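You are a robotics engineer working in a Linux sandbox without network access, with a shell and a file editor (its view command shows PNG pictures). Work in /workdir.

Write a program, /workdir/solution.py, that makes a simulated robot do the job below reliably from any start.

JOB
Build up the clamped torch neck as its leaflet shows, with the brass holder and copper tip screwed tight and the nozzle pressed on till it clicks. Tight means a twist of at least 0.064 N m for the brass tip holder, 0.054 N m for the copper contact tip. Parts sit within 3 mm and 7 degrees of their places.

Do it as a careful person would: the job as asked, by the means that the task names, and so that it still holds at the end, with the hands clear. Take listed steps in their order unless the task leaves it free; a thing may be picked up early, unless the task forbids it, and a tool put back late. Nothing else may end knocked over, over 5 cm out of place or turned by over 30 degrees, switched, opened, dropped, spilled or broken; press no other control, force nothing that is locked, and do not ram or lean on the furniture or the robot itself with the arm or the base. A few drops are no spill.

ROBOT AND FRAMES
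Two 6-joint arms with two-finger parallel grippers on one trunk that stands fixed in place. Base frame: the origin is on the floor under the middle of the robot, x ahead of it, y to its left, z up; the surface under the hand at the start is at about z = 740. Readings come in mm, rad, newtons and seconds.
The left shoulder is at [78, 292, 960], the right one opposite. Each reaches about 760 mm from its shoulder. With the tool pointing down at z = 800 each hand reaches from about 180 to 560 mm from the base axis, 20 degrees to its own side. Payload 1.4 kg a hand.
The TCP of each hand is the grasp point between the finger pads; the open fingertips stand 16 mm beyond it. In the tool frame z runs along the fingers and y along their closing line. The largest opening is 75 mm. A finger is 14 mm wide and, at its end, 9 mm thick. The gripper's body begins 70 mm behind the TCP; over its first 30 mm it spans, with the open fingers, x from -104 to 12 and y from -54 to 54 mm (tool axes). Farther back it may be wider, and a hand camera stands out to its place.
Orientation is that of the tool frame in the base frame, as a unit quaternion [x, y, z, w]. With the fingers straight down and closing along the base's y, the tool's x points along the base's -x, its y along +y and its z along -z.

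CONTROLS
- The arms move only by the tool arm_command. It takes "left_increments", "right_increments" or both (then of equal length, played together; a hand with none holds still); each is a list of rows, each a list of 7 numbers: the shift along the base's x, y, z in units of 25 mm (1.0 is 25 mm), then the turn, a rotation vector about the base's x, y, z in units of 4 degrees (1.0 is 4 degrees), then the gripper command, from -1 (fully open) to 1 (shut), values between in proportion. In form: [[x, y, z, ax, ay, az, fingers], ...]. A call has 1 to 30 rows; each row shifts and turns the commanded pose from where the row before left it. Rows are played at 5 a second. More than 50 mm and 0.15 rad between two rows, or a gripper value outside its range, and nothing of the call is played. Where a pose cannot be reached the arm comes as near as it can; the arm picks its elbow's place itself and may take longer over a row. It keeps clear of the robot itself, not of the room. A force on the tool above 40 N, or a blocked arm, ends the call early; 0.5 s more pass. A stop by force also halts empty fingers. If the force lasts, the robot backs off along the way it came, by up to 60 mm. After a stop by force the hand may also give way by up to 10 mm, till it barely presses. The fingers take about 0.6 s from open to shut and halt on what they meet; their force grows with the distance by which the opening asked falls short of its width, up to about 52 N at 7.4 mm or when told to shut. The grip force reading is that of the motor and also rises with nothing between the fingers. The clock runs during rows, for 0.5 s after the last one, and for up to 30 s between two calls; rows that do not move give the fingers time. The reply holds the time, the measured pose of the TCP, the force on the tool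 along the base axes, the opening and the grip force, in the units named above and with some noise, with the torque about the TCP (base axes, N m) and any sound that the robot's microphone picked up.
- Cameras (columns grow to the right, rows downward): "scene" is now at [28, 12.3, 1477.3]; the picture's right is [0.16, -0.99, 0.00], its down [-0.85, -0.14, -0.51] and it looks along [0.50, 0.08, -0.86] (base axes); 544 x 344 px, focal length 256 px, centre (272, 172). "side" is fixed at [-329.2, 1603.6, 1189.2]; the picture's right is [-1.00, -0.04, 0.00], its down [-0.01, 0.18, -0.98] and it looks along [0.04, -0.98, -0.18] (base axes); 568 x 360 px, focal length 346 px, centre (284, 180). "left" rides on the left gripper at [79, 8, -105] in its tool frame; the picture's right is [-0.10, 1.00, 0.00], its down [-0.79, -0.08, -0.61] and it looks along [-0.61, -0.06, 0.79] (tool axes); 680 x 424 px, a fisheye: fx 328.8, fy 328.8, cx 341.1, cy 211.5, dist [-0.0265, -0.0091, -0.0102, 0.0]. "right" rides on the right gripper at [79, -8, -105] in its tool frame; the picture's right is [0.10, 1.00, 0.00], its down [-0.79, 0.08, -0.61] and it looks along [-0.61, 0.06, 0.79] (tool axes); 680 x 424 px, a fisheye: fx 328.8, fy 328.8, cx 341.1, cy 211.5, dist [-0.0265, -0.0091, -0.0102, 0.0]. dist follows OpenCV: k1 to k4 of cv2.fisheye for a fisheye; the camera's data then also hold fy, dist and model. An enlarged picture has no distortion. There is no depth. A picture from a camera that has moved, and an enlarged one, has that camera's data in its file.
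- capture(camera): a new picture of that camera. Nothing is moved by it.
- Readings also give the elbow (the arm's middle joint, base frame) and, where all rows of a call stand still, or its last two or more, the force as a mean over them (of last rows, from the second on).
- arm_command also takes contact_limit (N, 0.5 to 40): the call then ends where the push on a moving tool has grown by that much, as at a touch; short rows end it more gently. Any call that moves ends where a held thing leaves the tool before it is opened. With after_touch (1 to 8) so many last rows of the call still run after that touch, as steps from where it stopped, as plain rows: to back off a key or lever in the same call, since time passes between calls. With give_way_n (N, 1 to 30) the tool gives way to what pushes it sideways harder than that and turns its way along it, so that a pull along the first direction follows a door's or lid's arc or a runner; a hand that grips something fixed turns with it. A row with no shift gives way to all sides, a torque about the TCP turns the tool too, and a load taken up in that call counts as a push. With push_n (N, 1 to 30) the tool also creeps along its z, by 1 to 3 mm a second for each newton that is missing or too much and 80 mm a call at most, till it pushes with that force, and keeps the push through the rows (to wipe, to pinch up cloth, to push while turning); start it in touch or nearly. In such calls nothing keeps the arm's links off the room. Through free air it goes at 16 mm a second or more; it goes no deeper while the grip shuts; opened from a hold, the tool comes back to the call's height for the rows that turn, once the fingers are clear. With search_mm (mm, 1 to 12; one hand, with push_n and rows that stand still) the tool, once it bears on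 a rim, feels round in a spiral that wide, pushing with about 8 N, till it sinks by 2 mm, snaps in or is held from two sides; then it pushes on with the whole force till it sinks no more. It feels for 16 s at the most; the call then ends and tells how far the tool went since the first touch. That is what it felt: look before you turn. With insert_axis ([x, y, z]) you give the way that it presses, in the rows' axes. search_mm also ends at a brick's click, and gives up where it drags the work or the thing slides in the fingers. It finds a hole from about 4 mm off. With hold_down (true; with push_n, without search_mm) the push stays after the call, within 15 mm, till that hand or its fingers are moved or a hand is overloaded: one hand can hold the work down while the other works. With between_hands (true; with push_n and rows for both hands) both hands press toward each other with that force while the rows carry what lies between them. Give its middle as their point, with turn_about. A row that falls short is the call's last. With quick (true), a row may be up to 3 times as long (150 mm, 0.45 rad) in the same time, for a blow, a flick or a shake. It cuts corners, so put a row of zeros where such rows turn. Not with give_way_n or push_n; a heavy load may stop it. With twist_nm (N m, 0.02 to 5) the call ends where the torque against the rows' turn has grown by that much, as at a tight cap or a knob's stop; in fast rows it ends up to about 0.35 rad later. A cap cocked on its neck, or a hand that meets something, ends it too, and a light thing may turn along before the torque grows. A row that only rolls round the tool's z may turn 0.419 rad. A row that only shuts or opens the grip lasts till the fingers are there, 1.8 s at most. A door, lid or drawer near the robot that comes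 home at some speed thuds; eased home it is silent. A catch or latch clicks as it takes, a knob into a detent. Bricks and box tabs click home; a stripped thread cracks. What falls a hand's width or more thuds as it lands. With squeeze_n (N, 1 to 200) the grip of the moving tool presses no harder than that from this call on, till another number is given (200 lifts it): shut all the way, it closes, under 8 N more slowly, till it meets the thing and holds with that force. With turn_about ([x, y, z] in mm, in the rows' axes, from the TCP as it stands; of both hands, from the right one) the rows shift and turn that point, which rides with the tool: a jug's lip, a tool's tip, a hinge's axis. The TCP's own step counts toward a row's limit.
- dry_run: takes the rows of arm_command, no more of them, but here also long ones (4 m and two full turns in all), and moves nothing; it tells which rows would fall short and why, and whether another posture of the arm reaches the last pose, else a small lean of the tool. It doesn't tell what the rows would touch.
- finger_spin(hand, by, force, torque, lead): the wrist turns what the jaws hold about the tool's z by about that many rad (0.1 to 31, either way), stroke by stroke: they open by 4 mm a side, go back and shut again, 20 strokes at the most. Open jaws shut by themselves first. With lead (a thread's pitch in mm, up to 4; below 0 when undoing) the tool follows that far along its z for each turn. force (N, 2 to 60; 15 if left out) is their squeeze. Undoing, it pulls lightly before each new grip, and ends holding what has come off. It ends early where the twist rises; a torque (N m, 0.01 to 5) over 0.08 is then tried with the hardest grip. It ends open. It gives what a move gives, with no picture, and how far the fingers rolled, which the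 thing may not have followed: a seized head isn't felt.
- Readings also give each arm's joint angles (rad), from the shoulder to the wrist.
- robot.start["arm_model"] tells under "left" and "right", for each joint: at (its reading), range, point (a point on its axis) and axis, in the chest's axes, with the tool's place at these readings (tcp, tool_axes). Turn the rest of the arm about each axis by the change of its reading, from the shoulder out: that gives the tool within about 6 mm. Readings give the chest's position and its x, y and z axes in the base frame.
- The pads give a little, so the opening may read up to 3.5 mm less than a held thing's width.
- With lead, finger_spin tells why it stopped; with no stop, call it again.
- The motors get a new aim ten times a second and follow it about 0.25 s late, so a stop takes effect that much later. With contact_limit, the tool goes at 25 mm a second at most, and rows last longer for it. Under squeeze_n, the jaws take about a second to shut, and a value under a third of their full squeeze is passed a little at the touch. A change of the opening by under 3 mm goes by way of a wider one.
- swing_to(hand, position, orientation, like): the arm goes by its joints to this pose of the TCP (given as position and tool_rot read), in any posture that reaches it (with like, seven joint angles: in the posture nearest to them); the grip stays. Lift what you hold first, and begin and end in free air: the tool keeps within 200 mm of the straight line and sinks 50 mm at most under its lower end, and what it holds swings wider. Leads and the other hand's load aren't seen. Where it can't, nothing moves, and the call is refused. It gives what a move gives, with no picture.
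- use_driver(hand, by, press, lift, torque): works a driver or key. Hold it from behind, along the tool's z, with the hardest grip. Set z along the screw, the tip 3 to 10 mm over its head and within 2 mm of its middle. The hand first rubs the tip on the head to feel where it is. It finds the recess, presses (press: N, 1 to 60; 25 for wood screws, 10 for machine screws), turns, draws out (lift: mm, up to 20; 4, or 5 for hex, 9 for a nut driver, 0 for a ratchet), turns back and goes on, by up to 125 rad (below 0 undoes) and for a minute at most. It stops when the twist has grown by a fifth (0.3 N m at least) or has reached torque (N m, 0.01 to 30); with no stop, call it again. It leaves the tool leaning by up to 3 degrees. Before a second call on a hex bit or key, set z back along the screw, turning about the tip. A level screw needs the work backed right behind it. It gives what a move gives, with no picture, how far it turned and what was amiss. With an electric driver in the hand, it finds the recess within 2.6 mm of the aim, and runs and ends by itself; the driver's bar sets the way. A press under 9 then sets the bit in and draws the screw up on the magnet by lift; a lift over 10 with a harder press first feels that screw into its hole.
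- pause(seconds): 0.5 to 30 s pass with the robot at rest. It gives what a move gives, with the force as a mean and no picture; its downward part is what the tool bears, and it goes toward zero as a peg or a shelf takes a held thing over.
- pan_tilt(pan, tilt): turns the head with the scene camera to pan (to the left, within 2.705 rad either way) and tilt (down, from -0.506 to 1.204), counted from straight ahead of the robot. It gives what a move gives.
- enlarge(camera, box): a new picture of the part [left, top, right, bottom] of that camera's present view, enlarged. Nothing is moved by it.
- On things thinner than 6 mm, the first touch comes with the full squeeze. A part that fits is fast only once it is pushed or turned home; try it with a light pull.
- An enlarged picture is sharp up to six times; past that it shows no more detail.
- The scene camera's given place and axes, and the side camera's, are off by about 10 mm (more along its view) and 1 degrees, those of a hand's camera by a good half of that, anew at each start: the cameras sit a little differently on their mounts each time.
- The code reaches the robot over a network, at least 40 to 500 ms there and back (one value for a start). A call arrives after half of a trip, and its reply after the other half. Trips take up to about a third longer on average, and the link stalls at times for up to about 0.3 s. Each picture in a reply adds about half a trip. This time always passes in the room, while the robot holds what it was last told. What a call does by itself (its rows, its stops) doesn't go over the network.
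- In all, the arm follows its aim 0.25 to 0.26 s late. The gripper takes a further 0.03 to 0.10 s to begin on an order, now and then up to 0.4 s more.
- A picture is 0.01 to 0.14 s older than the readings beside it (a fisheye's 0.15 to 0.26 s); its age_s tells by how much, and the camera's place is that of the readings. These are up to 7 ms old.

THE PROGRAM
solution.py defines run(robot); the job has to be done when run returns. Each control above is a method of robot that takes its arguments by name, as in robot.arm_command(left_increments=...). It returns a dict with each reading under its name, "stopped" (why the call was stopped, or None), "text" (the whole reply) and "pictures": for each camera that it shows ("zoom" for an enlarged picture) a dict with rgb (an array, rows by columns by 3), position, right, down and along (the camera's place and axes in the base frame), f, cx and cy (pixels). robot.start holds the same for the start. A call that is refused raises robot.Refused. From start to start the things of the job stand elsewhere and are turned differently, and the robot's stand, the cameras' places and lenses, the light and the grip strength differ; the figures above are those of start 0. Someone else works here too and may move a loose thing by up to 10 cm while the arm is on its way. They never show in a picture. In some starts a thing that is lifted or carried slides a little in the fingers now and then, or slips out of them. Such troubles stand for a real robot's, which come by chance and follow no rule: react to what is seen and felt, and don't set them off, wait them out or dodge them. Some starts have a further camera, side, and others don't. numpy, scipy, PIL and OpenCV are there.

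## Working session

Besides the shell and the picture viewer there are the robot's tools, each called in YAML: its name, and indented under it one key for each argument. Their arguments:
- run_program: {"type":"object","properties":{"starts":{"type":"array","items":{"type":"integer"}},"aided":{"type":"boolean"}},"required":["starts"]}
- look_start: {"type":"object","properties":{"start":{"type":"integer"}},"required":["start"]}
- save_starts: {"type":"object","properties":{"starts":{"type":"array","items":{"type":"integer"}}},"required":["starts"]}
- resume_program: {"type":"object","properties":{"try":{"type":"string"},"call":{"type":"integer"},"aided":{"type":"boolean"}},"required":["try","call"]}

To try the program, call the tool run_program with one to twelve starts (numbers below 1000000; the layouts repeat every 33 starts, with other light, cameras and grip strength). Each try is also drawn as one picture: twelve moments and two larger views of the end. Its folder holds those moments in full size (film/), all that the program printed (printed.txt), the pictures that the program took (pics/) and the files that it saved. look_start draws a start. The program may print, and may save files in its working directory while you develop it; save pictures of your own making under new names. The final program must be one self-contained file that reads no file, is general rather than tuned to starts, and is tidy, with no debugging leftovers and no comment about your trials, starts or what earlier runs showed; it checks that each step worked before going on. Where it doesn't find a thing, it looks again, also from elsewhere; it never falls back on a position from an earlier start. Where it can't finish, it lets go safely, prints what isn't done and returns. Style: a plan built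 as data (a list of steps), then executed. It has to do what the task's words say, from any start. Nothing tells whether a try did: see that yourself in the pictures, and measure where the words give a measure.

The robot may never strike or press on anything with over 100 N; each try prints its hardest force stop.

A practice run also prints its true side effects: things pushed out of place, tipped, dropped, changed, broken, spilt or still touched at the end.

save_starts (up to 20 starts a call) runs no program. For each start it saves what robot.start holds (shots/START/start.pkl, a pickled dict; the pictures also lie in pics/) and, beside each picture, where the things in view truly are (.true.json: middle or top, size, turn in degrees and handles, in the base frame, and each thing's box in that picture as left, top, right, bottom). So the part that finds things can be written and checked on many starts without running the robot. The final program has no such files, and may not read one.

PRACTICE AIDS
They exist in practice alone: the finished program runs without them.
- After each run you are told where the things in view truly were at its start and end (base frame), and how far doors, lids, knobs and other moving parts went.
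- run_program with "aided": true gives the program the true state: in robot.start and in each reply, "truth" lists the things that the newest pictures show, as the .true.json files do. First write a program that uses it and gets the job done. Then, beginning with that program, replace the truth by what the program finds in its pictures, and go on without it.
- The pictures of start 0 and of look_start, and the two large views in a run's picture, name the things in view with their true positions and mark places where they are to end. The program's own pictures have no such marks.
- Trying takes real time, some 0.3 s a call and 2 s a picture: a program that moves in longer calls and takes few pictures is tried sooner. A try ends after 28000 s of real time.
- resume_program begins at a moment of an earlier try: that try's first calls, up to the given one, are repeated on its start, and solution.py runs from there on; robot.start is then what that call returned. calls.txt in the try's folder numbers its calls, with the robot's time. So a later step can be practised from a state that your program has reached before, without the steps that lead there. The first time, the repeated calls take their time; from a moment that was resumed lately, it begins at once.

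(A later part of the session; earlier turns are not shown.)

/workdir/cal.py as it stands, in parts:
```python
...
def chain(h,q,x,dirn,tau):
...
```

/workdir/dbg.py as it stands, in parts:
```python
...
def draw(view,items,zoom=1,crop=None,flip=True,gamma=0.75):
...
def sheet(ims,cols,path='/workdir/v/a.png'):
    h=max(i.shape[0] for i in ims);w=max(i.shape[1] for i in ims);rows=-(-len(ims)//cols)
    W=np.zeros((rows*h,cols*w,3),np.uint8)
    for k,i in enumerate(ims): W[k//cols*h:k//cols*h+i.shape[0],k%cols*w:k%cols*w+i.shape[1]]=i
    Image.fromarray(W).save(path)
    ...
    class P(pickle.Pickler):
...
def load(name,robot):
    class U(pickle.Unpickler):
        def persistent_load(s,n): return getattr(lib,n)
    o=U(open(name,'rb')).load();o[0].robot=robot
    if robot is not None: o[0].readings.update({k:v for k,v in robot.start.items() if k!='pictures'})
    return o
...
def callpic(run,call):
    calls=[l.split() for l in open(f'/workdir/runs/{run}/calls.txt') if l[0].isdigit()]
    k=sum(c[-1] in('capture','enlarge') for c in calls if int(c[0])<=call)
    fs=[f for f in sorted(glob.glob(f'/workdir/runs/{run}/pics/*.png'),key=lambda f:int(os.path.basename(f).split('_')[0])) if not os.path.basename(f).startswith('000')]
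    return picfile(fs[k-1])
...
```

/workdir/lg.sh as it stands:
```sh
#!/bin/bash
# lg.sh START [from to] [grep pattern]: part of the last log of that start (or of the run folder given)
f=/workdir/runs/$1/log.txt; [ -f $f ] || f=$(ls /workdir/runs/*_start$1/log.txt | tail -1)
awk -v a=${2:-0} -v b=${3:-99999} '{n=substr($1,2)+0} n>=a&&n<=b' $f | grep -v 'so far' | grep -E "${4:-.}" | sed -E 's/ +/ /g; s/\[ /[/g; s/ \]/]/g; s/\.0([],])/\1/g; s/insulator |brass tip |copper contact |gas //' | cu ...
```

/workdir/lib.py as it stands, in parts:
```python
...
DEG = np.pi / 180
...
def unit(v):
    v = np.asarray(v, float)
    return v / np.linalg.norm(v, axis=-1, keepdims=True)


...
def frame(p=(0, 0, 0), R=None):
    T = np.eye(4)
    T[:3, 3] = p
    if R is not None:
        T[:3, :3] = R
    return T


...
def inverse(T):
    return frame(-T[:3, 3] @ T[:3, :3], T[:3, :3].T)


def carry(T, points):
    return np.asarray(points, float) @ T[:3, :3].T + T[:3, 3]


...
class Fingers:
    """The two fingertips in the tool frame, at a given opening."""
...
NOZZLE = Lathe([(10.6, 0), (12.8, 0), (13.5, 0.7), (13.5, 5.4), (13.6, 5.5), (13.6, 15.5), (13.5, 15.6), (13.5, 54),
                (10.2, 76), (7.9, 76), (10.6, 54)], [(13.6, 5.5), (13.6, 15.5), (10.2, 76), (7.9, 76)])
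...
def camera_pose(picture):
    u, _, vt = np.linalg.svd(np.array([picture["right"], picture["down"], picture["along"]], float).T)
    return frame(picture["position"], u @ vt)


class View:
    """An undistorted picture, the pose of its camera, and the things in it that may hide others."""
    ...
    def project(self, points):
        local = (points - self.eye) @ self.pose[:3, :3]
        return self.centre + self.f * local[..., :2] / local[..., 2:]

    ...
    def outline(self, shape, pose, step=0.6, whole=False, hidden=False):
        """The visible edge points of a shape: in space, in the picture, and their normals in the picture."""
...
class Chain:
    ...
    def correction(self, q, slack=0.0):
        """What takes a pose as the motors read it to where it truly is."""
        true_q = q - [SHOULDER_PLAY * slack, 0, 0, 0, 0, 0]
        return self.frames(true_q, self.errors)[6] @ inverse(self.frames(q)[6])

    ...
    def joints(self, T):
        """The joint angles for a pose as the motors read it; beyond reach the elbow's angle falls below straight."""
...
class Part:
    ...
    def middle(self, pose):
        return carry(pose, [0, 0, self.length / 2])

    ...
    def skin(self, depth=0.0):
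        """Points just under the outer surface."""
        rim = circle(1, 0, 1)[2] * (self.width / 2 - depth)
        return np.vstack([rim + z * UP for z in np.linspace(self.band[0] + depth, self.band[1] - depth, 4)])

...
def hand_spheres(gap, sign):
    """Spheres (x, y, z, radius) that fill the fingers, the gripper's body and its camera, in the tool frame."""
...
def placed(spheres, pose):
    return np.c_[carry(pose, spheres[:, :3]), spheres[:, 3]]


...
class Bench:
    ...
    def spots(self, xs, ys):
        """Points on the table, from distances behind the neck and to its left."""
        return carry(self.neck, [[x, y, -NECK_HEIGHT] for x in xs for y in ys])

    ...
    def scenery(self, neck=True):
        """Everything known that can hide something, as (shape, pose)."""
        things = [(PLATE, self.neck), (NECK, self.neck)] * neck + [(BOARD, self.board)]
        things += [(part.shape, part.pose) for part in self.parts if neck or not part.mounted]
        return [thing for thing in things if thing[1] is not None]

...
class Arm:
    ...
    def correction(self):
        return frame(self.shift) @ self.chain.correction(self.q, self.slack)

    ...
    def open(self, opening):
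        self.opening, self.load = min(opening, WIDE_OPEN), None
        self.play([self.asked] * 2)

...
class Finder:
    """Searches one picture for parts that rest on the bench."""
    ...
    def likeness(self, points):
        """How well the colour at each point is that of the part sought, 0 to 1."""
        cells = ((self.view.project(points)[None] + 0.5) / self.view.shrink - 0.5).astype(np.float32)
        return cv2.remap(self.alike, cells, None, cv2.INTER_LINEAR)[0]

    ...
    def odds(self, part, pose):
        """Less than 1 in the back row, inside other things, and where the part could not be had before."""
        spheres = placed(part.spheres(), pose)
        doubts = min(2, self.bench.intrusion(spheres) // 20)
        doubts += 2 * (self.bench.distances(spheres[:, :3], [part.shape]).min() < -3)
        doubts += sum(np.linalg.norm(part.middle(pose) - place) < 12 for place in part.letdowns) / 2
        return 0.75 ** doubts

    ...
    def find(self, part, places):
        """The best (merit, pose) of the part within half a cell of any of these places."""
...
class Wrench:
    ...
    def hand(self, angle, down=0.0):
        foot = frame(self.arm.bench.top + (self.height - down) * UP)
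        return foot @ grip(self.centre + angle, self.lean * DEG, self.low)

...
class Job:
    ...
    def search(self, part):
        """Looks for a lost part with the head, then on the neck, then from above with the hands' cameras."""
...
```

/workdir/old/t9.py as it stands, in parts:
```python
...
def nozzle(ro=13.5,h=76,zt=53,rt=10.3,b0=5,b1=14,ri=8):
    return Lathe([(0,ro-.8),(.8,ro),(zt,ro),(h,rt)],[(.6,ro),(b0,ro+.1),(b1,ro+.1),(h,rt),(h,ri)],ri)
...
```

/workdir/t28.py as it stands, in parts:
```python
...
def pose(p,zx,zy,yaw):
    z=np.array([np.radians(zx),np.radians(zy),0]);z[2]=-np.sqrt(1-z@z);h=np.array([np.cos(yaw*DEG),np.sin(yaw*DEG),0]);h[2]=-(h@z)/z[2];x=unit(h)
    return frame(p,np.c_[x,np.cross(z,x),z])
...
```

View /workdir/v/a.png

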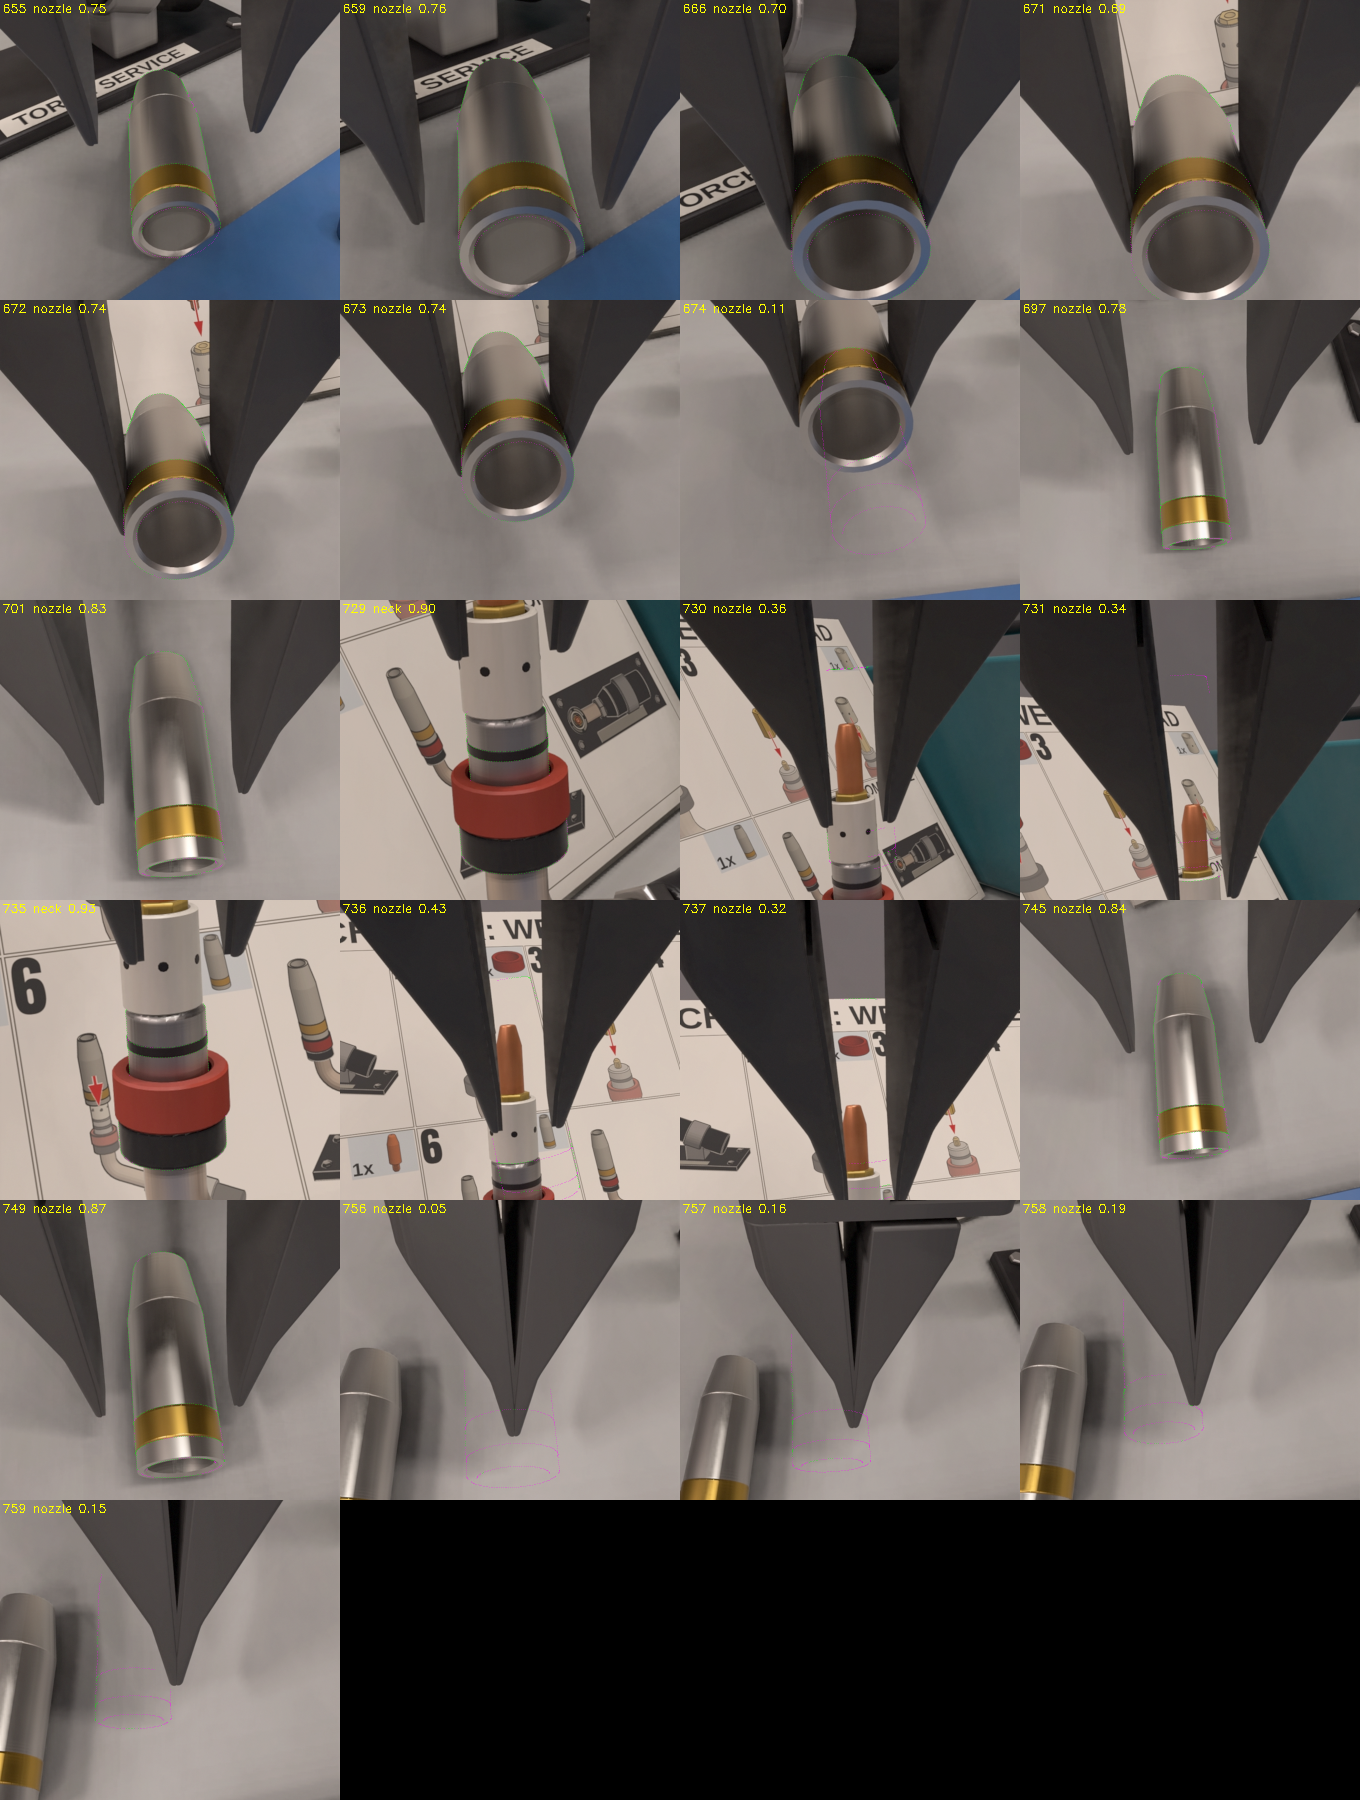

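```bash
cd /workdir; ls runs/050_start10 runs/050_start2; ls runs/050_start10/pics | wc -l; W=200 ./lg.sh 050_start10 937 1005 | head -60; sed -n '960,975p' runs/050_start10/calls.txt
```

```text
runs/050_start10:
calls.txt
film
film.png
ims
log.txt
pics
printed.txt
solution.py
step0.pkl
step1.pkl
step10.pkl
step2.pkl
step3.pkl
step4.pkl
step5.pkl
step6.pkl
step7.pkl
step8.pkl
step9.pkl

runs/050_start2:
calls.txt
film
film.png
ims
log.txt
pics
printed.txt
solution.py
step0.pkl
step1.pkl
step2.pkl
step3.pkl
step4.pkl
step5.pkl
step6.pkl
step7.pkl
step8.pkl
step99.pkl
604
[937 1939s] Trouble: the nozzle is not between the fingers.
[942 1949s] travel l [-0.01 0. 0.9 1.5 1.56 -0.01] shift [1.29 -4.46 -1.53]
[955 1949s] merit nozzle 0.56
[955 1949s] found nozzle (array([418.59, 193.25, 752.56]), 91) ([426, 192, 754], -101, 90, [738, 770])
[957 1993s] travel l [0.54 0.18 1.93 0.32 1.55 0.] shift [1.29 -4.46 -1.53]
[959 1994s] neck l [-0.18 -0.25 0.17 -0.14 -0.04 -0.01] 0.88 266
[960 1994s] see nozzle loose [5.34 -6.92 1.76 -0.34 0.37 -0.] 0.47 180 | rel [5.34 -6.92 -3.24] gap 11.7 ([426, 192, 754], -101, 90, [738, 770])
[961 1994s] see nozzle loose [1.02 0.6 0.51 -0.09 -0.04 -0.] 0.35 115 | rel [1.02 0.6 24.51] gap 11.7 ([426, 192, 754], -101, 90, [738, 770])
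[963 2003s] travel l [0.78 0.37 1.66 0.56 2.05 0.7] shift [0.16 0.26 -0.25]
[965 2004s] neck l [0.03 -0.07 0.34 -0.03 0.05 -0.] 0.94 265
[966 2004s] see nozzle loose [1.35 1.22 -0.48 -0.07 -0.37 -0.] 0.29 424 | rel [1.35 1.22 -5.48] gap 11.7 ([426, 192, 754], -101, 90, [738, 770])
[967 2004s] see nozzle loose [2.54 -0.55 -6.92 0.09 -0.04 -0.] 0.27 118 | rel [2.54 -0.55 17.08] gap 11.7 ([426, 192, 754], -101, 90, [738, 770])
[969 2014s] travel l [0.29 0.76 1.1 1.43 1.57 0.02] shift [0. 0. 0.]
[971 2016s] merit nozzle 0.51
[973 2039s] travel l [0. -0. 0.91 1.5 1.57 0.] shift [0. 0. 0.]
[975 2045s] travel r [0.62 0.61 1.36 0.92 1.59 0.09] shift [0. 0. 0.]
[977 2047s] merit nozzle 0.38
[979 2073s] travel r [0. -0. 0.91 1.5 1.57 0.] shift [0. 0. 0.]
[981 2080s] travel l [0.31 0.5 1.63 0.82 1.58 0.07] shift [0. 0. 0.]
[983 2081s] merit nozzle 0.52
[985 2106s] travel l [0.01 -0.01 0.92 1.49 1.58 0.] shift [0. 0. 0.]
[987 2112s] travel r [0.2 0.44 1.71 0.77 1.5 -0.37] shift [0. 0. 0.]
[989 2114s] merit nozzle 0.34
[991 2139s] travel r [-0.16 0.4 1.77 0.73 1.58 0.1] shift [0. 0. 0.]
[993 2140s] merit nozzle 0.21
[996 2173s] travel r [0.8 0.76 1.09 1.4 1.52 0.29] shift [0. 0. 0.]
[998 2175s] merit nozzle 0.30
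[1000 2205s] travel r [-0. -0. 0.91 1.49 1.57 -0.] shift [0. 0. 0.]
[1002 2212s] travel l [0.49 0.42 1.65 1.23 1.59 -0.1] shift [0. 0. 0.]
[1004 2213s] merit nozzle 0.84
[1004 2213s] plan nozzle l c19 l76 lo16 o14 p14 [407.59 194.47 765.34] z[-11.39 16.67] yaw 173.4 None at [-81. 169. -130.]
960 1995.8 s enlarge
961 1997.4 s enlarge
962 1999.0 s dry_run
963 2002.6 s arm_command
964 2004.0 s pause
965 2004.3 s enlarge
966 2005.4 s enlarge
967 2007.1 s enlarge
968 2008.8 s dry_run
969 2014.3 s arm_command
970 2015.7 s pause
971 2016.1 s enlarge
972 2033.6 s dry_run
973 2038.8 s arm_command
974 2039.2 s dry_run
975 2045.4 s arm_command
```

```bash
cd /workdir; cat t21.py; cat t8.py; cat t10.py; cat ed.py
```

```text
"""Planner on parts that have come to rest against things."""
from dbg import *
import time,sys,collections
class L: pass
B=load('benches.pkl',None)[1]
class R: start=pickle.load(open('shots/0/start.pkl','rb'))
rng=np.random.default_rng(int(sys.argv[1]));N=int(sys.argv[2]);kinds=sys.argv[3].split(',')
order=(0,2,4,1,3);stat=collections.defaultdict(list)
def case(b,p,kind):
    r=p.width/2
    if kind=='board':
        side=rng.choice([-1,1]);m=carry(b.board,[rng.uniform(-140,140),side*(28+r+.1),0]);Rr=lying(heading(b.board[:3,0])+rng.choice([0,np.pi]))
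    if kind=='plate':
        m=carry(b.neck,[-34.55-(r if r<7.4 else np.sqrt(r*r-(r-7.4)**2))-.1,rng.uniform(-150,15),0]);Rr=lying(heading(b.neck[:3,1])+rng.choice([0,np.pi]))
    if kind=='end':
        m=carry(b.neck,[rng.uniform(-30,20),24.6+r+.1,0]);Rr=lying(heading(b.neck[:3,0])+rng.choice([0,np.pi]))
    if kind=='on':
        m=carry(b.neck,[rng.uniform(-28,10),rng.uniform(-60,15),0]);Rr=lying(rng.uniform(0,7)) if rng.random()<.7 else np.eye(3)
    if kind=='any':
        m=carry(b.neck,[rng.uniform(-230,20),rng.uniform(-230,200),0]);Rr=lying(rng.uniform(0,7)) if rng.random()<.7 else np.eye(3)
    m[2]=b.floor(m,Rr)+p.depth(Rr);return p.about(m,Rr)
for it in range(N):
    n=rng.choice(list(B));b=copy.copy(B[n]);b.parts=[copy.copy(p) for p in b.parts];k=order[it%5];kind=kinds[it//5%len(kinds)]
    link=Link(R);arms=[Arm(link,s,b) for s in('left','right')];arms.sort(key=lambda a:np.linalg.norm(b.top-a.chain.shoulder));arms[0].calibrated=True
    for j in order[:order.index(k)]: b.parts[j].pose=raised(b.neck,b.parts[j].seat);b.parts[j].mounted=True
    p=b.parts[k];p.letdowns=[]
    while True:
        pose=case(b,p,kind);sp=placed(p.spheres(),pose)
        if (b.distances(carry(pose,p.skin(.5)+[0,0,0]),[p.shape])).min()>-3.5 and (b.distances(sp[:,:3],[p.shape])-sp[:,3]).min()>-3.6: break
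    p.pose=pose;t=time.time();loc=carry(inverse(b.neck),p.middle(pose))[:2].round()
    try:
        r=plan_fetch(arms,p,arms)
        if r:
            arm,g,place=r;h=inverse(g.hand)@g.foot
            res='direct' if place is None else 'ends' if abs(h[1,2])>.7 else 'relay'
        else:
            arm,start,shift=plan_push(arms,p);m=p.middle(pose)+shift;m[2]=b.floor(m,pose[:3,:3])+p.depth(pose[:3,:3]);p.pose=p.about(m,pose[:3,:3])
            res='PUSH+' if plan_fetch(arms,p,arms) else 'PUSH-';print(res,shift@b.neck[:3,:3],show(start))
    except Trouble as e:
        res='NONE';save('/tmp/none_%s_%d.pkl'%(sys.argv[1],it),link,b,arms,k,pose)
    stat[kind,p.name[-6:]].append(res)
    if res[0] in 'NP' or time.time()-t>25: print(it,'L%d'%n,kind,p.name[-6:],loc,'tilt %.0f'%(tilt_of(pose)/DEG),res,'%.0fs'%(time.time()-t),flush=True)
for k in stat: print(k,dict(collections.Counter(stat[k])))
from dbg import *
import time,sys
H=pickle.load(open('heads.pkl','rb'));ims=[];out={}
for n,V,T in surveys([int(a) for a in sys.argv[1:]]):
    v=V[2];v.pose,neck,B=H[n];N=frame([*NECKS[n][:2],883],rotation(NECKS[n][2]*DEG*UP));M=N@inverse(neck)
    b=Bench(mkparts());b.neck,b.board=neck,B;F=Finder(v,b,80,.7);t=time.time()
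    places=carry(neck,[[x,y,-143] for x in np.arange(-260,30,80) for y in np.arange(-300,230,80)]);print(n,end=' ')
    for k in range(5):
        p=b.parts[k];m,p.pose=F.find(p,places);tr=T.get(p.name) or T.get('conical '+p.name)
        if p.pose is None: print('NONE',end=' ');continue
        e=carry(M,p.middle(p.pose))-tr['centre'] if tr else np.zeros(3)
        print('| %.2f %3.0f %3.0f %3.0f t%2.0f/%2.0f'%(m,*e,tilt_of(p.pose)/DEG,tr['tilt'] if tr else -1),end=' ')
        ims.append(draw(v,[(p.shape,p.pose)],1,(100,100),False))
    print('%.1fs'%(time.time()-t));out[n]=b
sheet(ims,15)
class L: robot=None;readings={'time':0}
if len(sys.argv)==1: save('benches.pkl',L(),out)
from dbg import *
import time,sys
class L: pass
B=load('benches.pkl',None)[1]
start=pickle.load(open('shots/0/start.pkl','rb'))
class R: pass
R.start=start
def desc(arm,g,part):
    h=inverse(g.foot)@g.hand;lean=np.degrees(np.arctan2(-h[2,0],-h[2,2]));tips=carry(h,FINGERTIP)
    return f"{arm.side[0]} c{g.cost:.0f} l{lean:.0f} lo{tips[:,2].min():.0f} o{g.opening-2*part.radius:.0f} p{purchase(part,h):.0f}"
for n,b in B.items():
    if sys.argv[1:] and str(n) not in sys.argv[1:]: continue
    link=Link(R);arms=[Arm(link,s,b) for s in('left','right')];arms.sort(key=lambda a:np.linalg.norm(b.top-a.chain.shoulder));arms[0].calibrated=True
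    print(n,arms[0].side[0],'D%.0f'%np.hypot(*(b.top-arms[0].chain.shoulder)[:2]),end=' ');t=time.time()
    for k in (0,2,4,1,3):
        p=b.parts[k];p.pose=p.about(p.middle(p.pose),p.level(p.pose[:3,:3]));m=p.middle(p.pose);m[2]=b.floor(m,p.pose[:3,:3])+p.depth(p.pose[:3,:3]);p.pose=p.about(m,p.pose[:3,:3])
        try:
            arm,g,place=plan_fetch(arms,p,arms);print('|',desc(arm,g,p),'' if place is None else 'RELAY %s'%show(place.foot),end=' ')
        except Trouble as e: print('|',e,end=' ')
        p.pose=raised(b.neck,p.seat);p.mounted=True
    print('%.1fs'%(time.time()-t))
def sub(path, old, new, count=1):
    s=open(path).read()
    assert s.count(old)>=1, (path, old)
    open(path,'w').write(s.replace(old,new,count))
```

```bash
cd /workdir; cat > t29.py <<'EOF'
"""Replays hand-camera searches for the lying nozzle."""
from dbg import *
import time,sys
run='050_start10'
link,job,n=load(f'runs/{run}/step9.pkl',None);b=job.bench;part=b.parts[3];part.mounted=False;part.pose=None;part.letdowns=[]
arm=next(a for a in job.arms if a.side=='left')
ims=[];F=lib.Finder.merit
def merit(self,p,fit):
    m=F(self,p,fit);whole=len(self.view.outline(p.shape,fit.pose,whole=True,hidden=True)[0])
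    rows.append((m,fit.score,fit.count/whole,np.percentile(self.likeness(carry(fit.pose,p.skin(1.2))),60),self.odds(p,fit.pose),p.middle(fit.pose),fit.pose[:3,2],fit.pose))
    return m
lib.Finder.merit=merit
for call,spot in ((741,(440,168)),(793,(424,225)),(971,(418.6,193)),(983,None),(1004,None),(890,None),(911,None)):
    p=callpic(run,call);wide=None
    pics=sorted(glob.glob(f'runs/{run}/pics/*.png'))
    cam=camera_pose(p)
    # the enlarged picture's camera pose equals the hand camera's
    motor=cam@inverse(arm.mount);q=arm.chain.joints(motor);true=arm.chain.correction(q)
    v=View(p,true@cam,b.scenery()+[(Fingers(11),true@motor@arm.fingers)])
    if spot is None:
        sp=[s for s in b.spots((-20,-180),(-40,140,-220,-400))];spot=min(sp,key=lambda s:np.linalg.norm(v.project(s)-[340,212]))[:2]
    places=np.r_[spot,740]+list(product(range(-100,101,40),range(-100,101,40),(0,)))
    rows=[];t=time.time();m,pose=Finder(v,b,40,5.0).find(part,places);print(call,np.round(spot),'%.2f'%m,'%.1fs'%(time.time()-t))
    for r in sorted(rows,key=lambda r:-r[0])[:3]: print('    ',np.array(r[:5]),r[5],r[6])
    ims.append(draw(v,[(NOZZLE,pose)],1,None,True))
sheet(ims,3)
EOF
python t29.py
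```

```text
741 [440 168] 0.82 12.9s
     [0.84 0.84 0.96 1.   1.  ] [441.25 165.49 752.8 ] [ 1.   -0.08 -0.  ]
     [0.55 0.55 0.95 1.   1.  ] [440.53 168.51 753.94] [ 1. -0.  0.]
     [0.51 0.51 0.97 1.   1.  ] [445.07 160.98 746.44] [ 0.98 -0.2  -0.02]
793 [424 225] 0.87 10.2s
     [0.9 0.9 1.  1.  1. ] [432.13 225.84 750.02] [ 0.98 -0.18  0.02]
     [0.47 0.47 1.   1.   1.  ] [430.55 221.89 751.96] [ 0.97 -0.25 -0.  ]
     [0.46 0.46 0.96 1.   1.  ] [433.75 224.94 754.29] [-0.98  0.22  0.01]
971 [419. 193.] 0.54 24.6s
     [0.56 0.56 1.   1.   1.  ] [417.13 194.43 754.16] [ 0.98 -0.19  0.01]
     [0.49 0.49 1.   1.   1.  ] [414.27 194.49 771.27] [-0.92  0.17  0.36]
     [0.48 0.48 1.   1.   1.  ] [417.07 192.44 750.31] [ 0.97 -0.23 -0.01]
983 [481. 168.] 0.52 26.0s
     [0.54 0.54 1.   1.   1.  ] [417.42 190.06 756.32] [ 0.97 -0.26  0.01]
     [0.4 0.4 1.  1.  1. ] [420.23 192.18 764.23] [-0.9   0.21  0.39]
     [0.4 0.4 1.  1.  1. ] [419.06 203.45 756.36] [ 1.   -0.02 -0.01]
1004 [321. 165.] 0.84 9.7s
     [0.87 0.87 1.   1.   1.  ] [418.19 194.75 753.05] [ 0.98 -0.18 -0.01]
     [0.87 0.87 1.   1.   1.  ] [418.17 194.74 753.06] [ 0.98 -0.18 -0.01]
     [0.54 0.54 1.   1.   1.  ] [420.   190.82 749.72] [ 0.96 -0.28  0.01]
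890 [481. 168.] 0.52 26.3s
     [0.53 0.53 1.   1.   1.  ] [428.55 223.18 757.98] [ 0.97 -0.23  0.01]
     [0.45 0.45 1.   1.   1.  ] [431.36 227.98 750.88] [-0.98  0.22 -0.  ]
     [0.41 0.41 1.   1.   1.  ] [429.66 229.24 753.7 ] [ 0.98 -0.21  0.01]
911 [321. 165.] 0.55 29.9s
     [0.57 0.57 0.82 1.   1.  ] [428.46 225.47 751.82] [ 0.97 -0.23 -0.02]
     [0.49 0.49 0.87 1.   1.  ] [400.66 223.09 775.31] [ 0.12 -0.39  0.91]
     [0.48 0.48 0.91 1.   1.  ] [401.55 222.59 775.84] [-0.05 -0.38  0.92]
```

View /workdir/v/a.png

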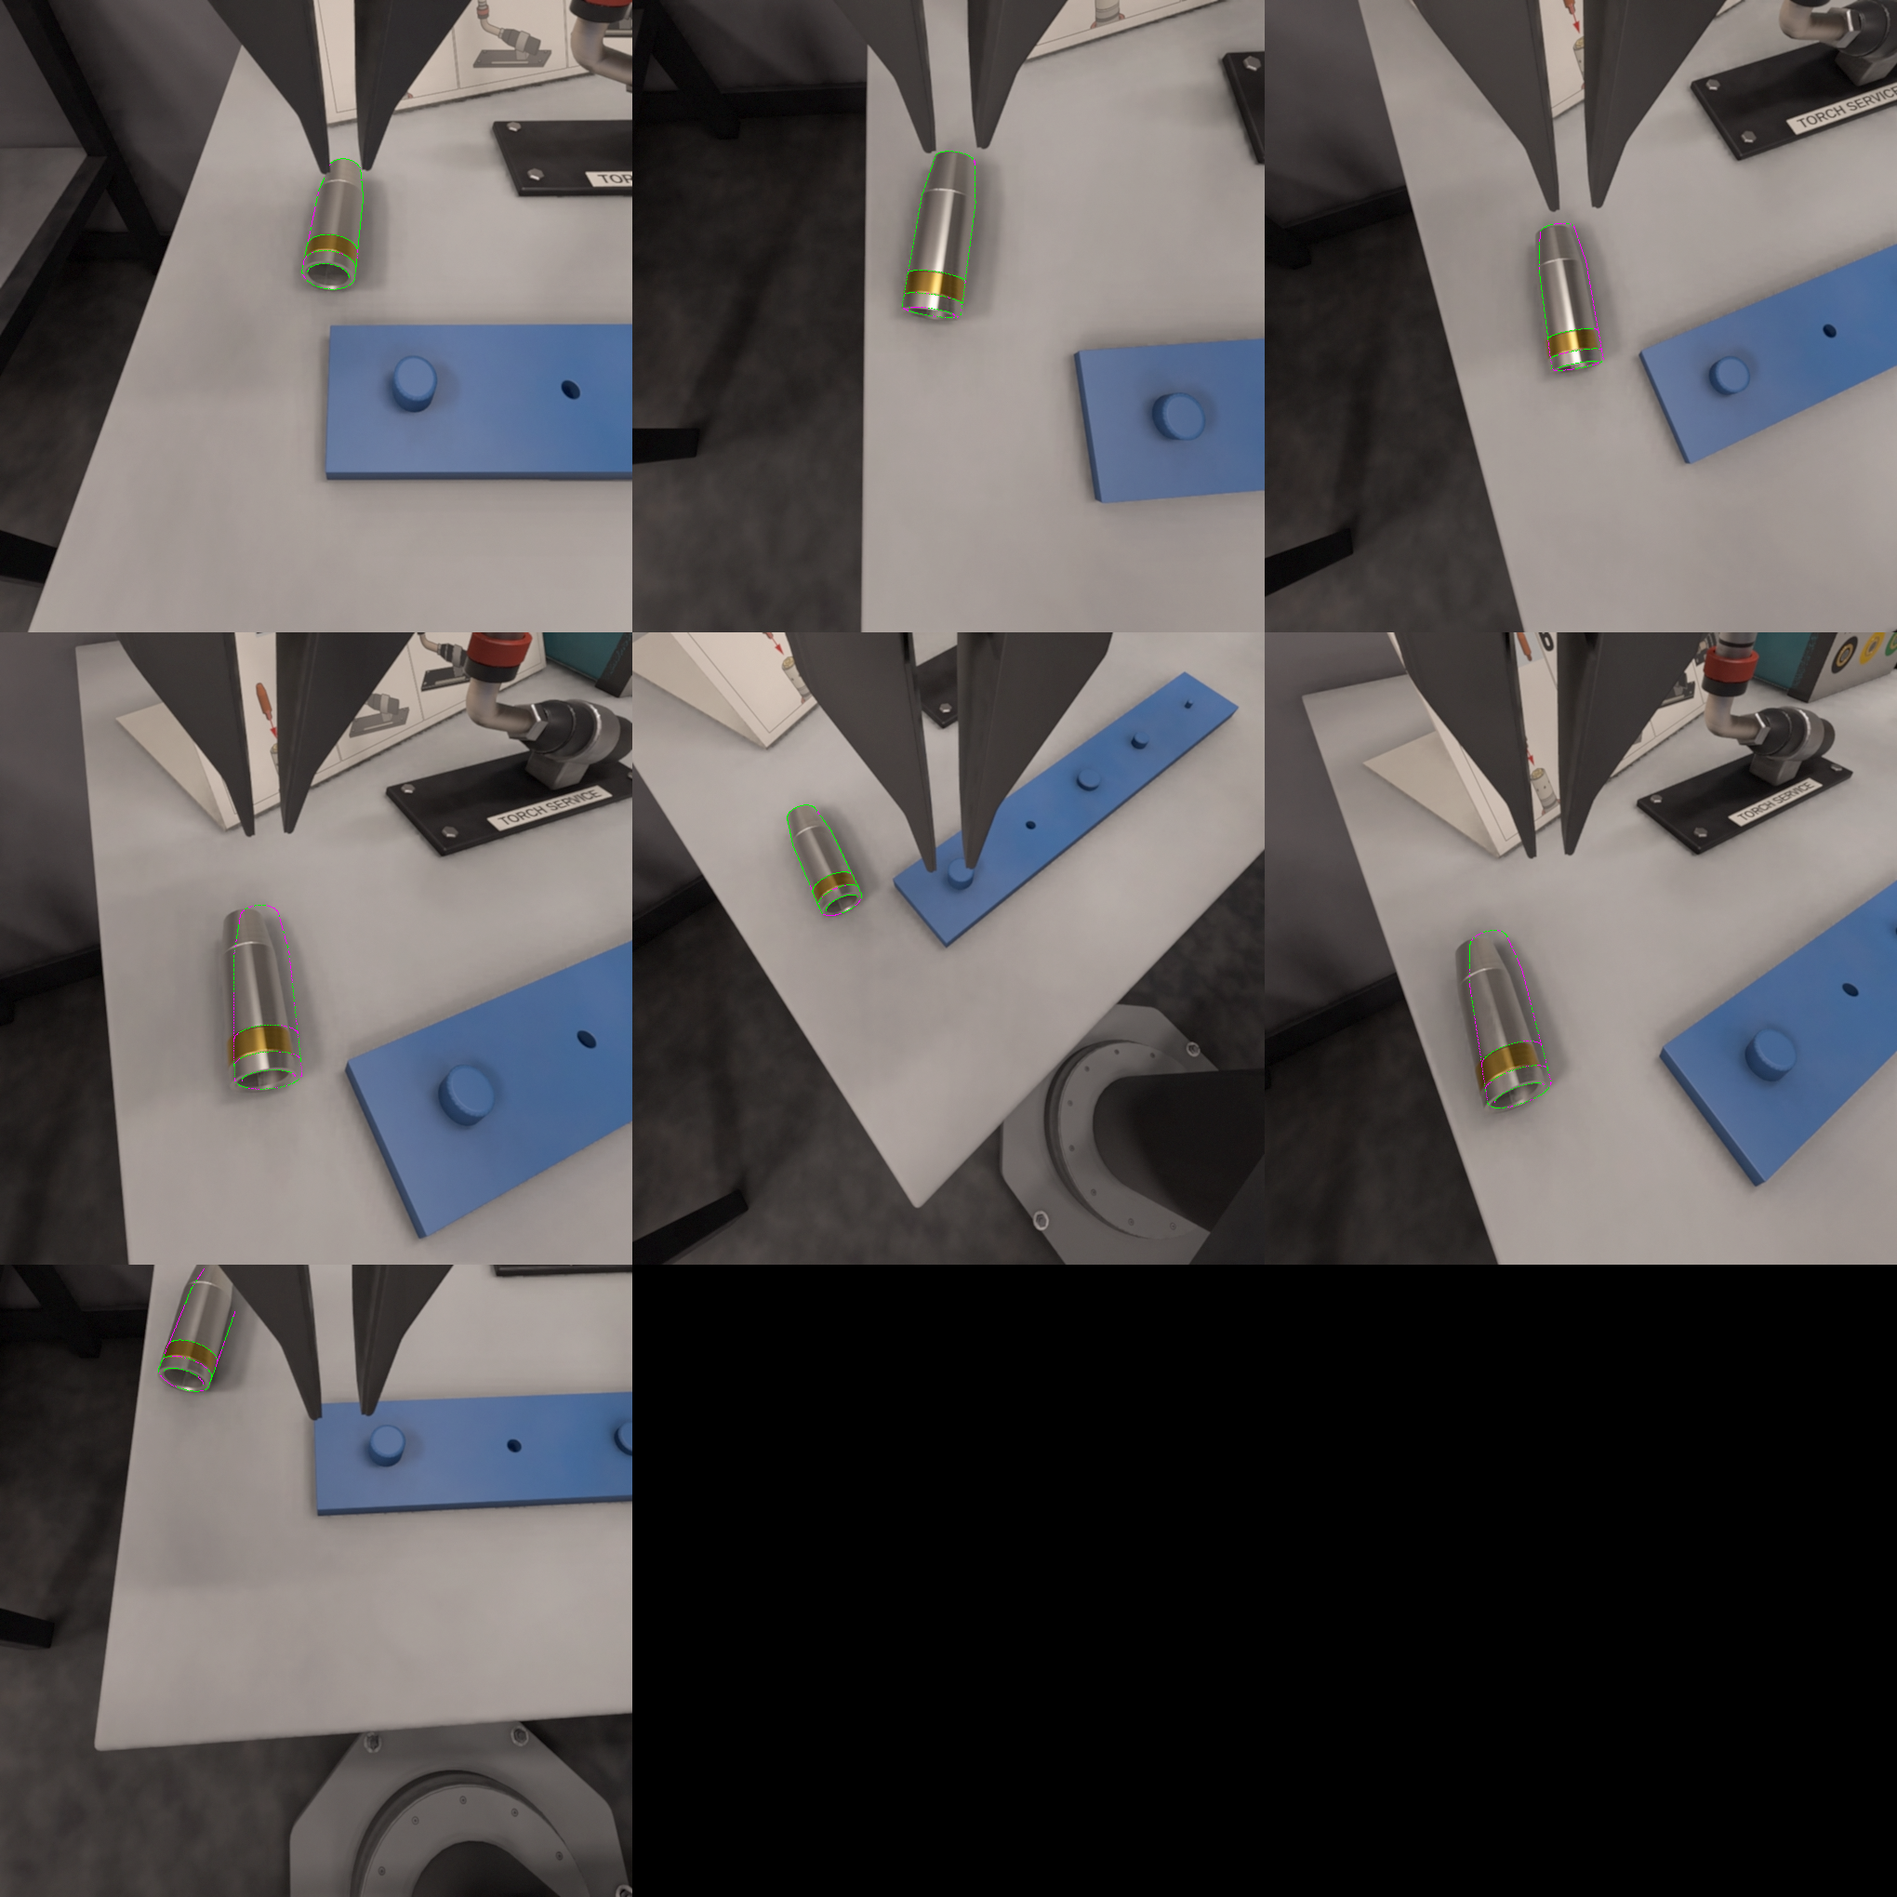

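```bash
cd /workdir; cat > t30.py <<'EOF'
"""Where hands stopped on lying or low grips: heights of candidate points of the hand."""
from dbg import *
import re
def pose(p,zx,zy,yaw):
    z=np.array([np.radians(zx),np.radians(zy),0]);z[2]=-np.sqrt(1-z@z);h=np.array([np.cos(yaw*DEG),np.sin(yaw*DEG),0]);h[2]=-(h@z)/z[2];x=unit(h)
    return frame(p,np.c_[x,np.cross(z,x),z])
num=r'[-\d.e]+'
def arr(s): return np.array([float(x) for x in re.findall(num,s)])
W={'ring':29,'tip':10,'holder':13.86,'nozzle':27,'diffuser':20}
rows=[]
for f in sorted(glob.glob('runs/04[1-9]_*/log.txt')+glob.glob('runs/05*/log.txt')):
    last=None
    for l in open(f):
        m=re.search(r' plan (.*?) ([lr]) c(\S+) l(\S+) lo(\S+) o(\S+) p(\S+) \[(.*?)\] z\[(.*?)\] yaw (\S+)',l)
        if m: last=m;continue
        m=re.search(r'settled \[(.*?)\] F \[(.*?)\]',l)
        if m and last:
            name=last[1].split()[-1];T=pose(arr(last[8]),*arr(last[9]),float(last[10]));gap=W[name]+float(last[6]);miss=arr(m[1]);F=arr(m[2])
            S=hand_spheres(gap,1 if last[2]=='r' else -1);P=placed(S,T);d=P[:,2]-P[:,3]-740
            if d.min()<6: rows.append((miss[2],f[5:16],name,last[4],np.degrees(np.arcsin(T[2,1])),np.degrees(np.arcsin(T[2,0])),d[:8].min(),d[8:72].min(),d[72:80].min(),d[80:].min(),F[2]))
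            last=None
print(len(rows))
for r in sorted(rows,reverse=True)[:60]: print('%.1f %s %8s l%s roll %4.0f pitch %4.0f | tip %.1f mid %.1f base %.1f body %.1f F %.1f'%r)
EOF
python t30.py; python -c "
from lib import *
print(len(hand_spheres(10,1)))"
```

```text
104
4.0 050_start31 diffuser l60 roll  -15 pitch   29 | tip 1.1 mid 2.1 base 8.7 body 22.3 F 12.2
3.8 050_start31 diffuser l60 roll   15 pitch   29 | tip 1.1 mid 2.1 base 8.7 body 22.4 F 8.7
3.6 046_start41 diffuser l60 roll  -15 pitch   29 | tip 1.1 mid 2.1 base 8.7 body 22.3 F 6.3
3.3 050_start11   nozzle l60 roll  -15 pitch   29 | tip 0.0 mid 1.0 base 7.6 body 22.2 F 9.0
2.9 049_start41 diffuser l60 roll  -15 pitch   29 | tip 1.1 mid 2.1 base 8.7 body 22.3 F 5.6
2.9 049_start8/ diffuser l60 roll  -15 pitch   29 | tip 1.1 mid 2.1 base 8.7 body 22.3 F 9.0
2.3 050_start10   nozzle l76 roll  -15 pitch   14 | tip 0.0 mid 2.1 base 35.9 body 53.1 F 5.2
2.2 050_start10   nozzle l76 roll   15 pitch   14 | tip 0.0 mid 2.1 base 35.9 body 53.1 F 6.0
2.1 050_start10   nozzle l76 roll  -15 pitch   14 | tip 0.0 mid 2.1 base 35.9 body 53.2 F 5.8
2.1 050_start10   nozzle l76 roll   15 pitch   14 | tip 0.0 mid 2.1 base 35.9 body 53.1 F 6.3
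1.6 050_start1/   nozzle l68 roll   15 pitch   21 | tip 0.0 mid 1.6 base 22.1 body 38.2 F 7.4
1.4 046_start41 diffuser l60 roll   -0 pitch   30 | tip 2.0 mid 3.1 base 13.3 body 29.8 F 4.0
1.1 050_start14 diffuser l76 roll   15 pitch   14 | tip 1.1 mid 3.2 base 37.0 body 53.3 F 6.9
0.9 046_start74 diffuser l68 roll  -15 pitch   21 | tip 1.1 mid 2.6 base 23.2 body 38.4 F 5.4
0.8 050_start15     ring l38 roll    0 pitch  -38 | tip 4.8 mid 7.4 base 59.1 body 33.7 F 2.2
0.7 050_start0/     ring l45 roll    0 pitch  -45 | tip 1.8 mid 4.1 base 51.1 body 13.3 F 0.8
0.7 049_start41      tip l68 roll   -0 pitch   22 | tip 0.8 mid 2.5 base 27.2 body 45.3 F 1.4
0.7 050_start14     ring l38 roll    0 pitch  -38 | tip 1.8 mid 4.4 base 56.1 body 30.7 F 3.1
0.7 050_start0/ diffuser l45 roll   -0 pitch  -45 | tip 4.6 mid 6.9 base 53.9 body 16.1 F 0.3
0.6 050_start0/      tip l178 roll    0 pitch  -30 | tip 4.0 mid 6.8 base 62.8 body 51.8 F 0.3
0.6 046_start78   holder l76 roll   -0 pitch   14 | tip 1.8 mid 4.1 base 42.5 body 61.7 F 2.1
0.6 050_start0/      tip l76 roll   -0 pitch   14 | tip 0.8 mid 3.1 base 41.5 body 60.7 F 0.2
0.6 044_start38 diffuser l45 roll   -0 pitch  -45 | tip 4.6 mid 6.9 base 53.9 body 16.1 F 1.8
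0.6 046_start50 diffuser l45 roll    0 pitch  -45 | tip 5.8 mid 8.1 base 55.1 body 17.3 F 1.7
0.6 044_start49     ring l30 roll   -0 pitch  -30 | tip 1.7 mid 4.5 base 60.5 body 49.5 F 4.5
0.6 050_start31     ring l45 roll   -0 pitch  -45 | tip 1.8 mid 4.1 base 51.1 body 13.3 F 2.9
0.6 044_start43     ring l45 roll    0 pitch  -45 | tip 1.8 mid 4.1 base 51.1 body 13.3 F 3.2
0.6 044_start35     ring l45 roll    0 pitch  -45 | tip 1.8 mid 4.1 base 51.1 body 13.3 F 3.8
0.5 049_start25 diffuser l60 roll    0 pitch   30 | tip 2.0 mid 3.1 base 13.3 body 29.8 F 5.7
0.5 050_start10   nozzle l105 roll    0 pitch  -15 | tip 1.8 mid 4.8 base 65.3 body 81.2 F 2.5
0.5 050_start0/     ring l38 roll    0 pitch  -38 | tip 1.8 mid 4.4 base 56.1 body 30.7 F 2.3
0.5 046_start39     ring l45 roll   19 pitch   -4 | tip 3.8 mid 6.6 base 60.0 body 77.3 F 2.0
0.4 044_start34 diffuser l45 roll   -0 pitch  -45 | tip 4.6 mid 6.9 base 53.9 body 16.1 F 1.6
0.4 049_start6/     ring l45 roll   19 pitch   -4 | tip 3.8 mid 6.6 base 59.9 body 77.2 F 9.4
0.4 046_start50     ring l38 roll    0 pitch  -38 | tip 1.8 mid 4.4 base 56.1 body 30.7 F 1.2
0.4 046_start78   holder l60 roll   -0 pitch   30 | tip 1.8 mid 2.9 base 13.1 body 29.6 F 2.3
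0.4 046_start36     ring l45 roll   -0 pitch  -45 | tip 1.8 mid 4.1 base 51.1 body 13.3 F -0.3
0.3 044_start51   holder l76 roll    0 pitch   14 | tip 1.8 mid 4.1 base 42.4 body 61.6 F 1.1
0.3 044_start46 diffuser l45 roll   -0 pitch  -45 | tip 4.6 mid 6.9 base 53.9 body 16.1 F 1.1
0.3 044_start45     ring l45 roll   -0 pitch  -45 | tip 1.8 mid 4.1 base 51.1 body 13.3 F 0.0
0.3 046_start44     ring l45 roll    0 pitch  -45 | tip 1.8 mid 4.1 base 51.1 body 13.3 F 5.0
0.3 050_start10     ring l45 roll    0 pitch  -45 | tip 1.8 mid 4.1 base 51.1 body 13.3 F 1.5
0.3 050_start10 diffuser l45 roll    0 pitch  -45 | tip 4.6 mid 6.9 base 53.9 body 16.1 F 0.9
0.3 044_start41     ring l45 roll    0 pitch  -45 | tip 1.8 mid 4.1 base 51.1 body 13.3 F 1.6
0.3 044_start39     ring l45 roll   19 pitch   -4 | tip 3.9 mid 6.7 base 60.1 body 77.4 F 4.5
0.3 050_start15 diffuser l45 roll   -0 pitch  -45 | tip 4.6 mid 6.9 base 53.9 body 16.1 F 1.3
0.3 049_start6/     ring l38 roll   -0 pitch  -38 | tip 1.8 mid 4.4 base 56.1 body 30.7 F 0.7
0.3 050_start2/     ring l45 roll    0 pitch  -45 | tip 1.8 mid 4.1 base 51.1 body 13.3 F 2.6
0.3 046_start78   holder l90 roll    0 pitch    0 | tip 1.7 mid 4.8 base 64.8 body 84.8 F 0.7
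0.2 044_start41     ring l-30 roll  -19 pitch   -2 | tip 3.7 mid 6.5 base 59.5 body 76.8 F 1.7
0.2 049_start6/ diffuser l45 roll    0 pitch  -45 | tip 4.6 mid 6.9 base 53.9 body 16.0 F 1.2
0.2 047_start36 diffuser l45 roll   -0 pitch  -45 | tip 4.6 mid 6.9 base 53.9 body 16.1 F 0.7
0.2 046_start45     ring l45 roll    0 pitch  -45 | tip 1.8 mid 4.1 base 51.1 body 13.3 F 1.6
0.2 046_start40     ring l45 roll   -0 pitch  -45 | tip 1.8 mid 4.1 base 51.1 body 13.2 F 4.4
0.1 044_start48 diffuser l45 roll    0 pitch  -45 | tip 4.6 mid 6.9 base 53.9 body 16.1 F -0.9
0.1 046_start41     ring l45 roll    0 pitch  -45 | tip 1.8 mid 4.1 base 51.1 body 13.3 F 2.9
0.1 049_start8/     ring l60 roll  -13 pitch  -24 | tip 4.6 mid 7.3 base 61.2 body 68.2 F 7.1
0.1 046_start78     ring l45 roll    0 pitch  -45 | tip 1.8 mid 4.1 base 51.1 body 13.3 F 1.6
0.1 049_start31     ring l45 roll   -0 pitch  -45 | tip 1.8 mid 4.1 base 51.1 body 13.3 F 4.5
0.1 044_start43 diffuser l45 roll    0 pitch  -45 | tip 4.6 mid 6.9 base 53.9 body 16.1 F 1.8
124
```

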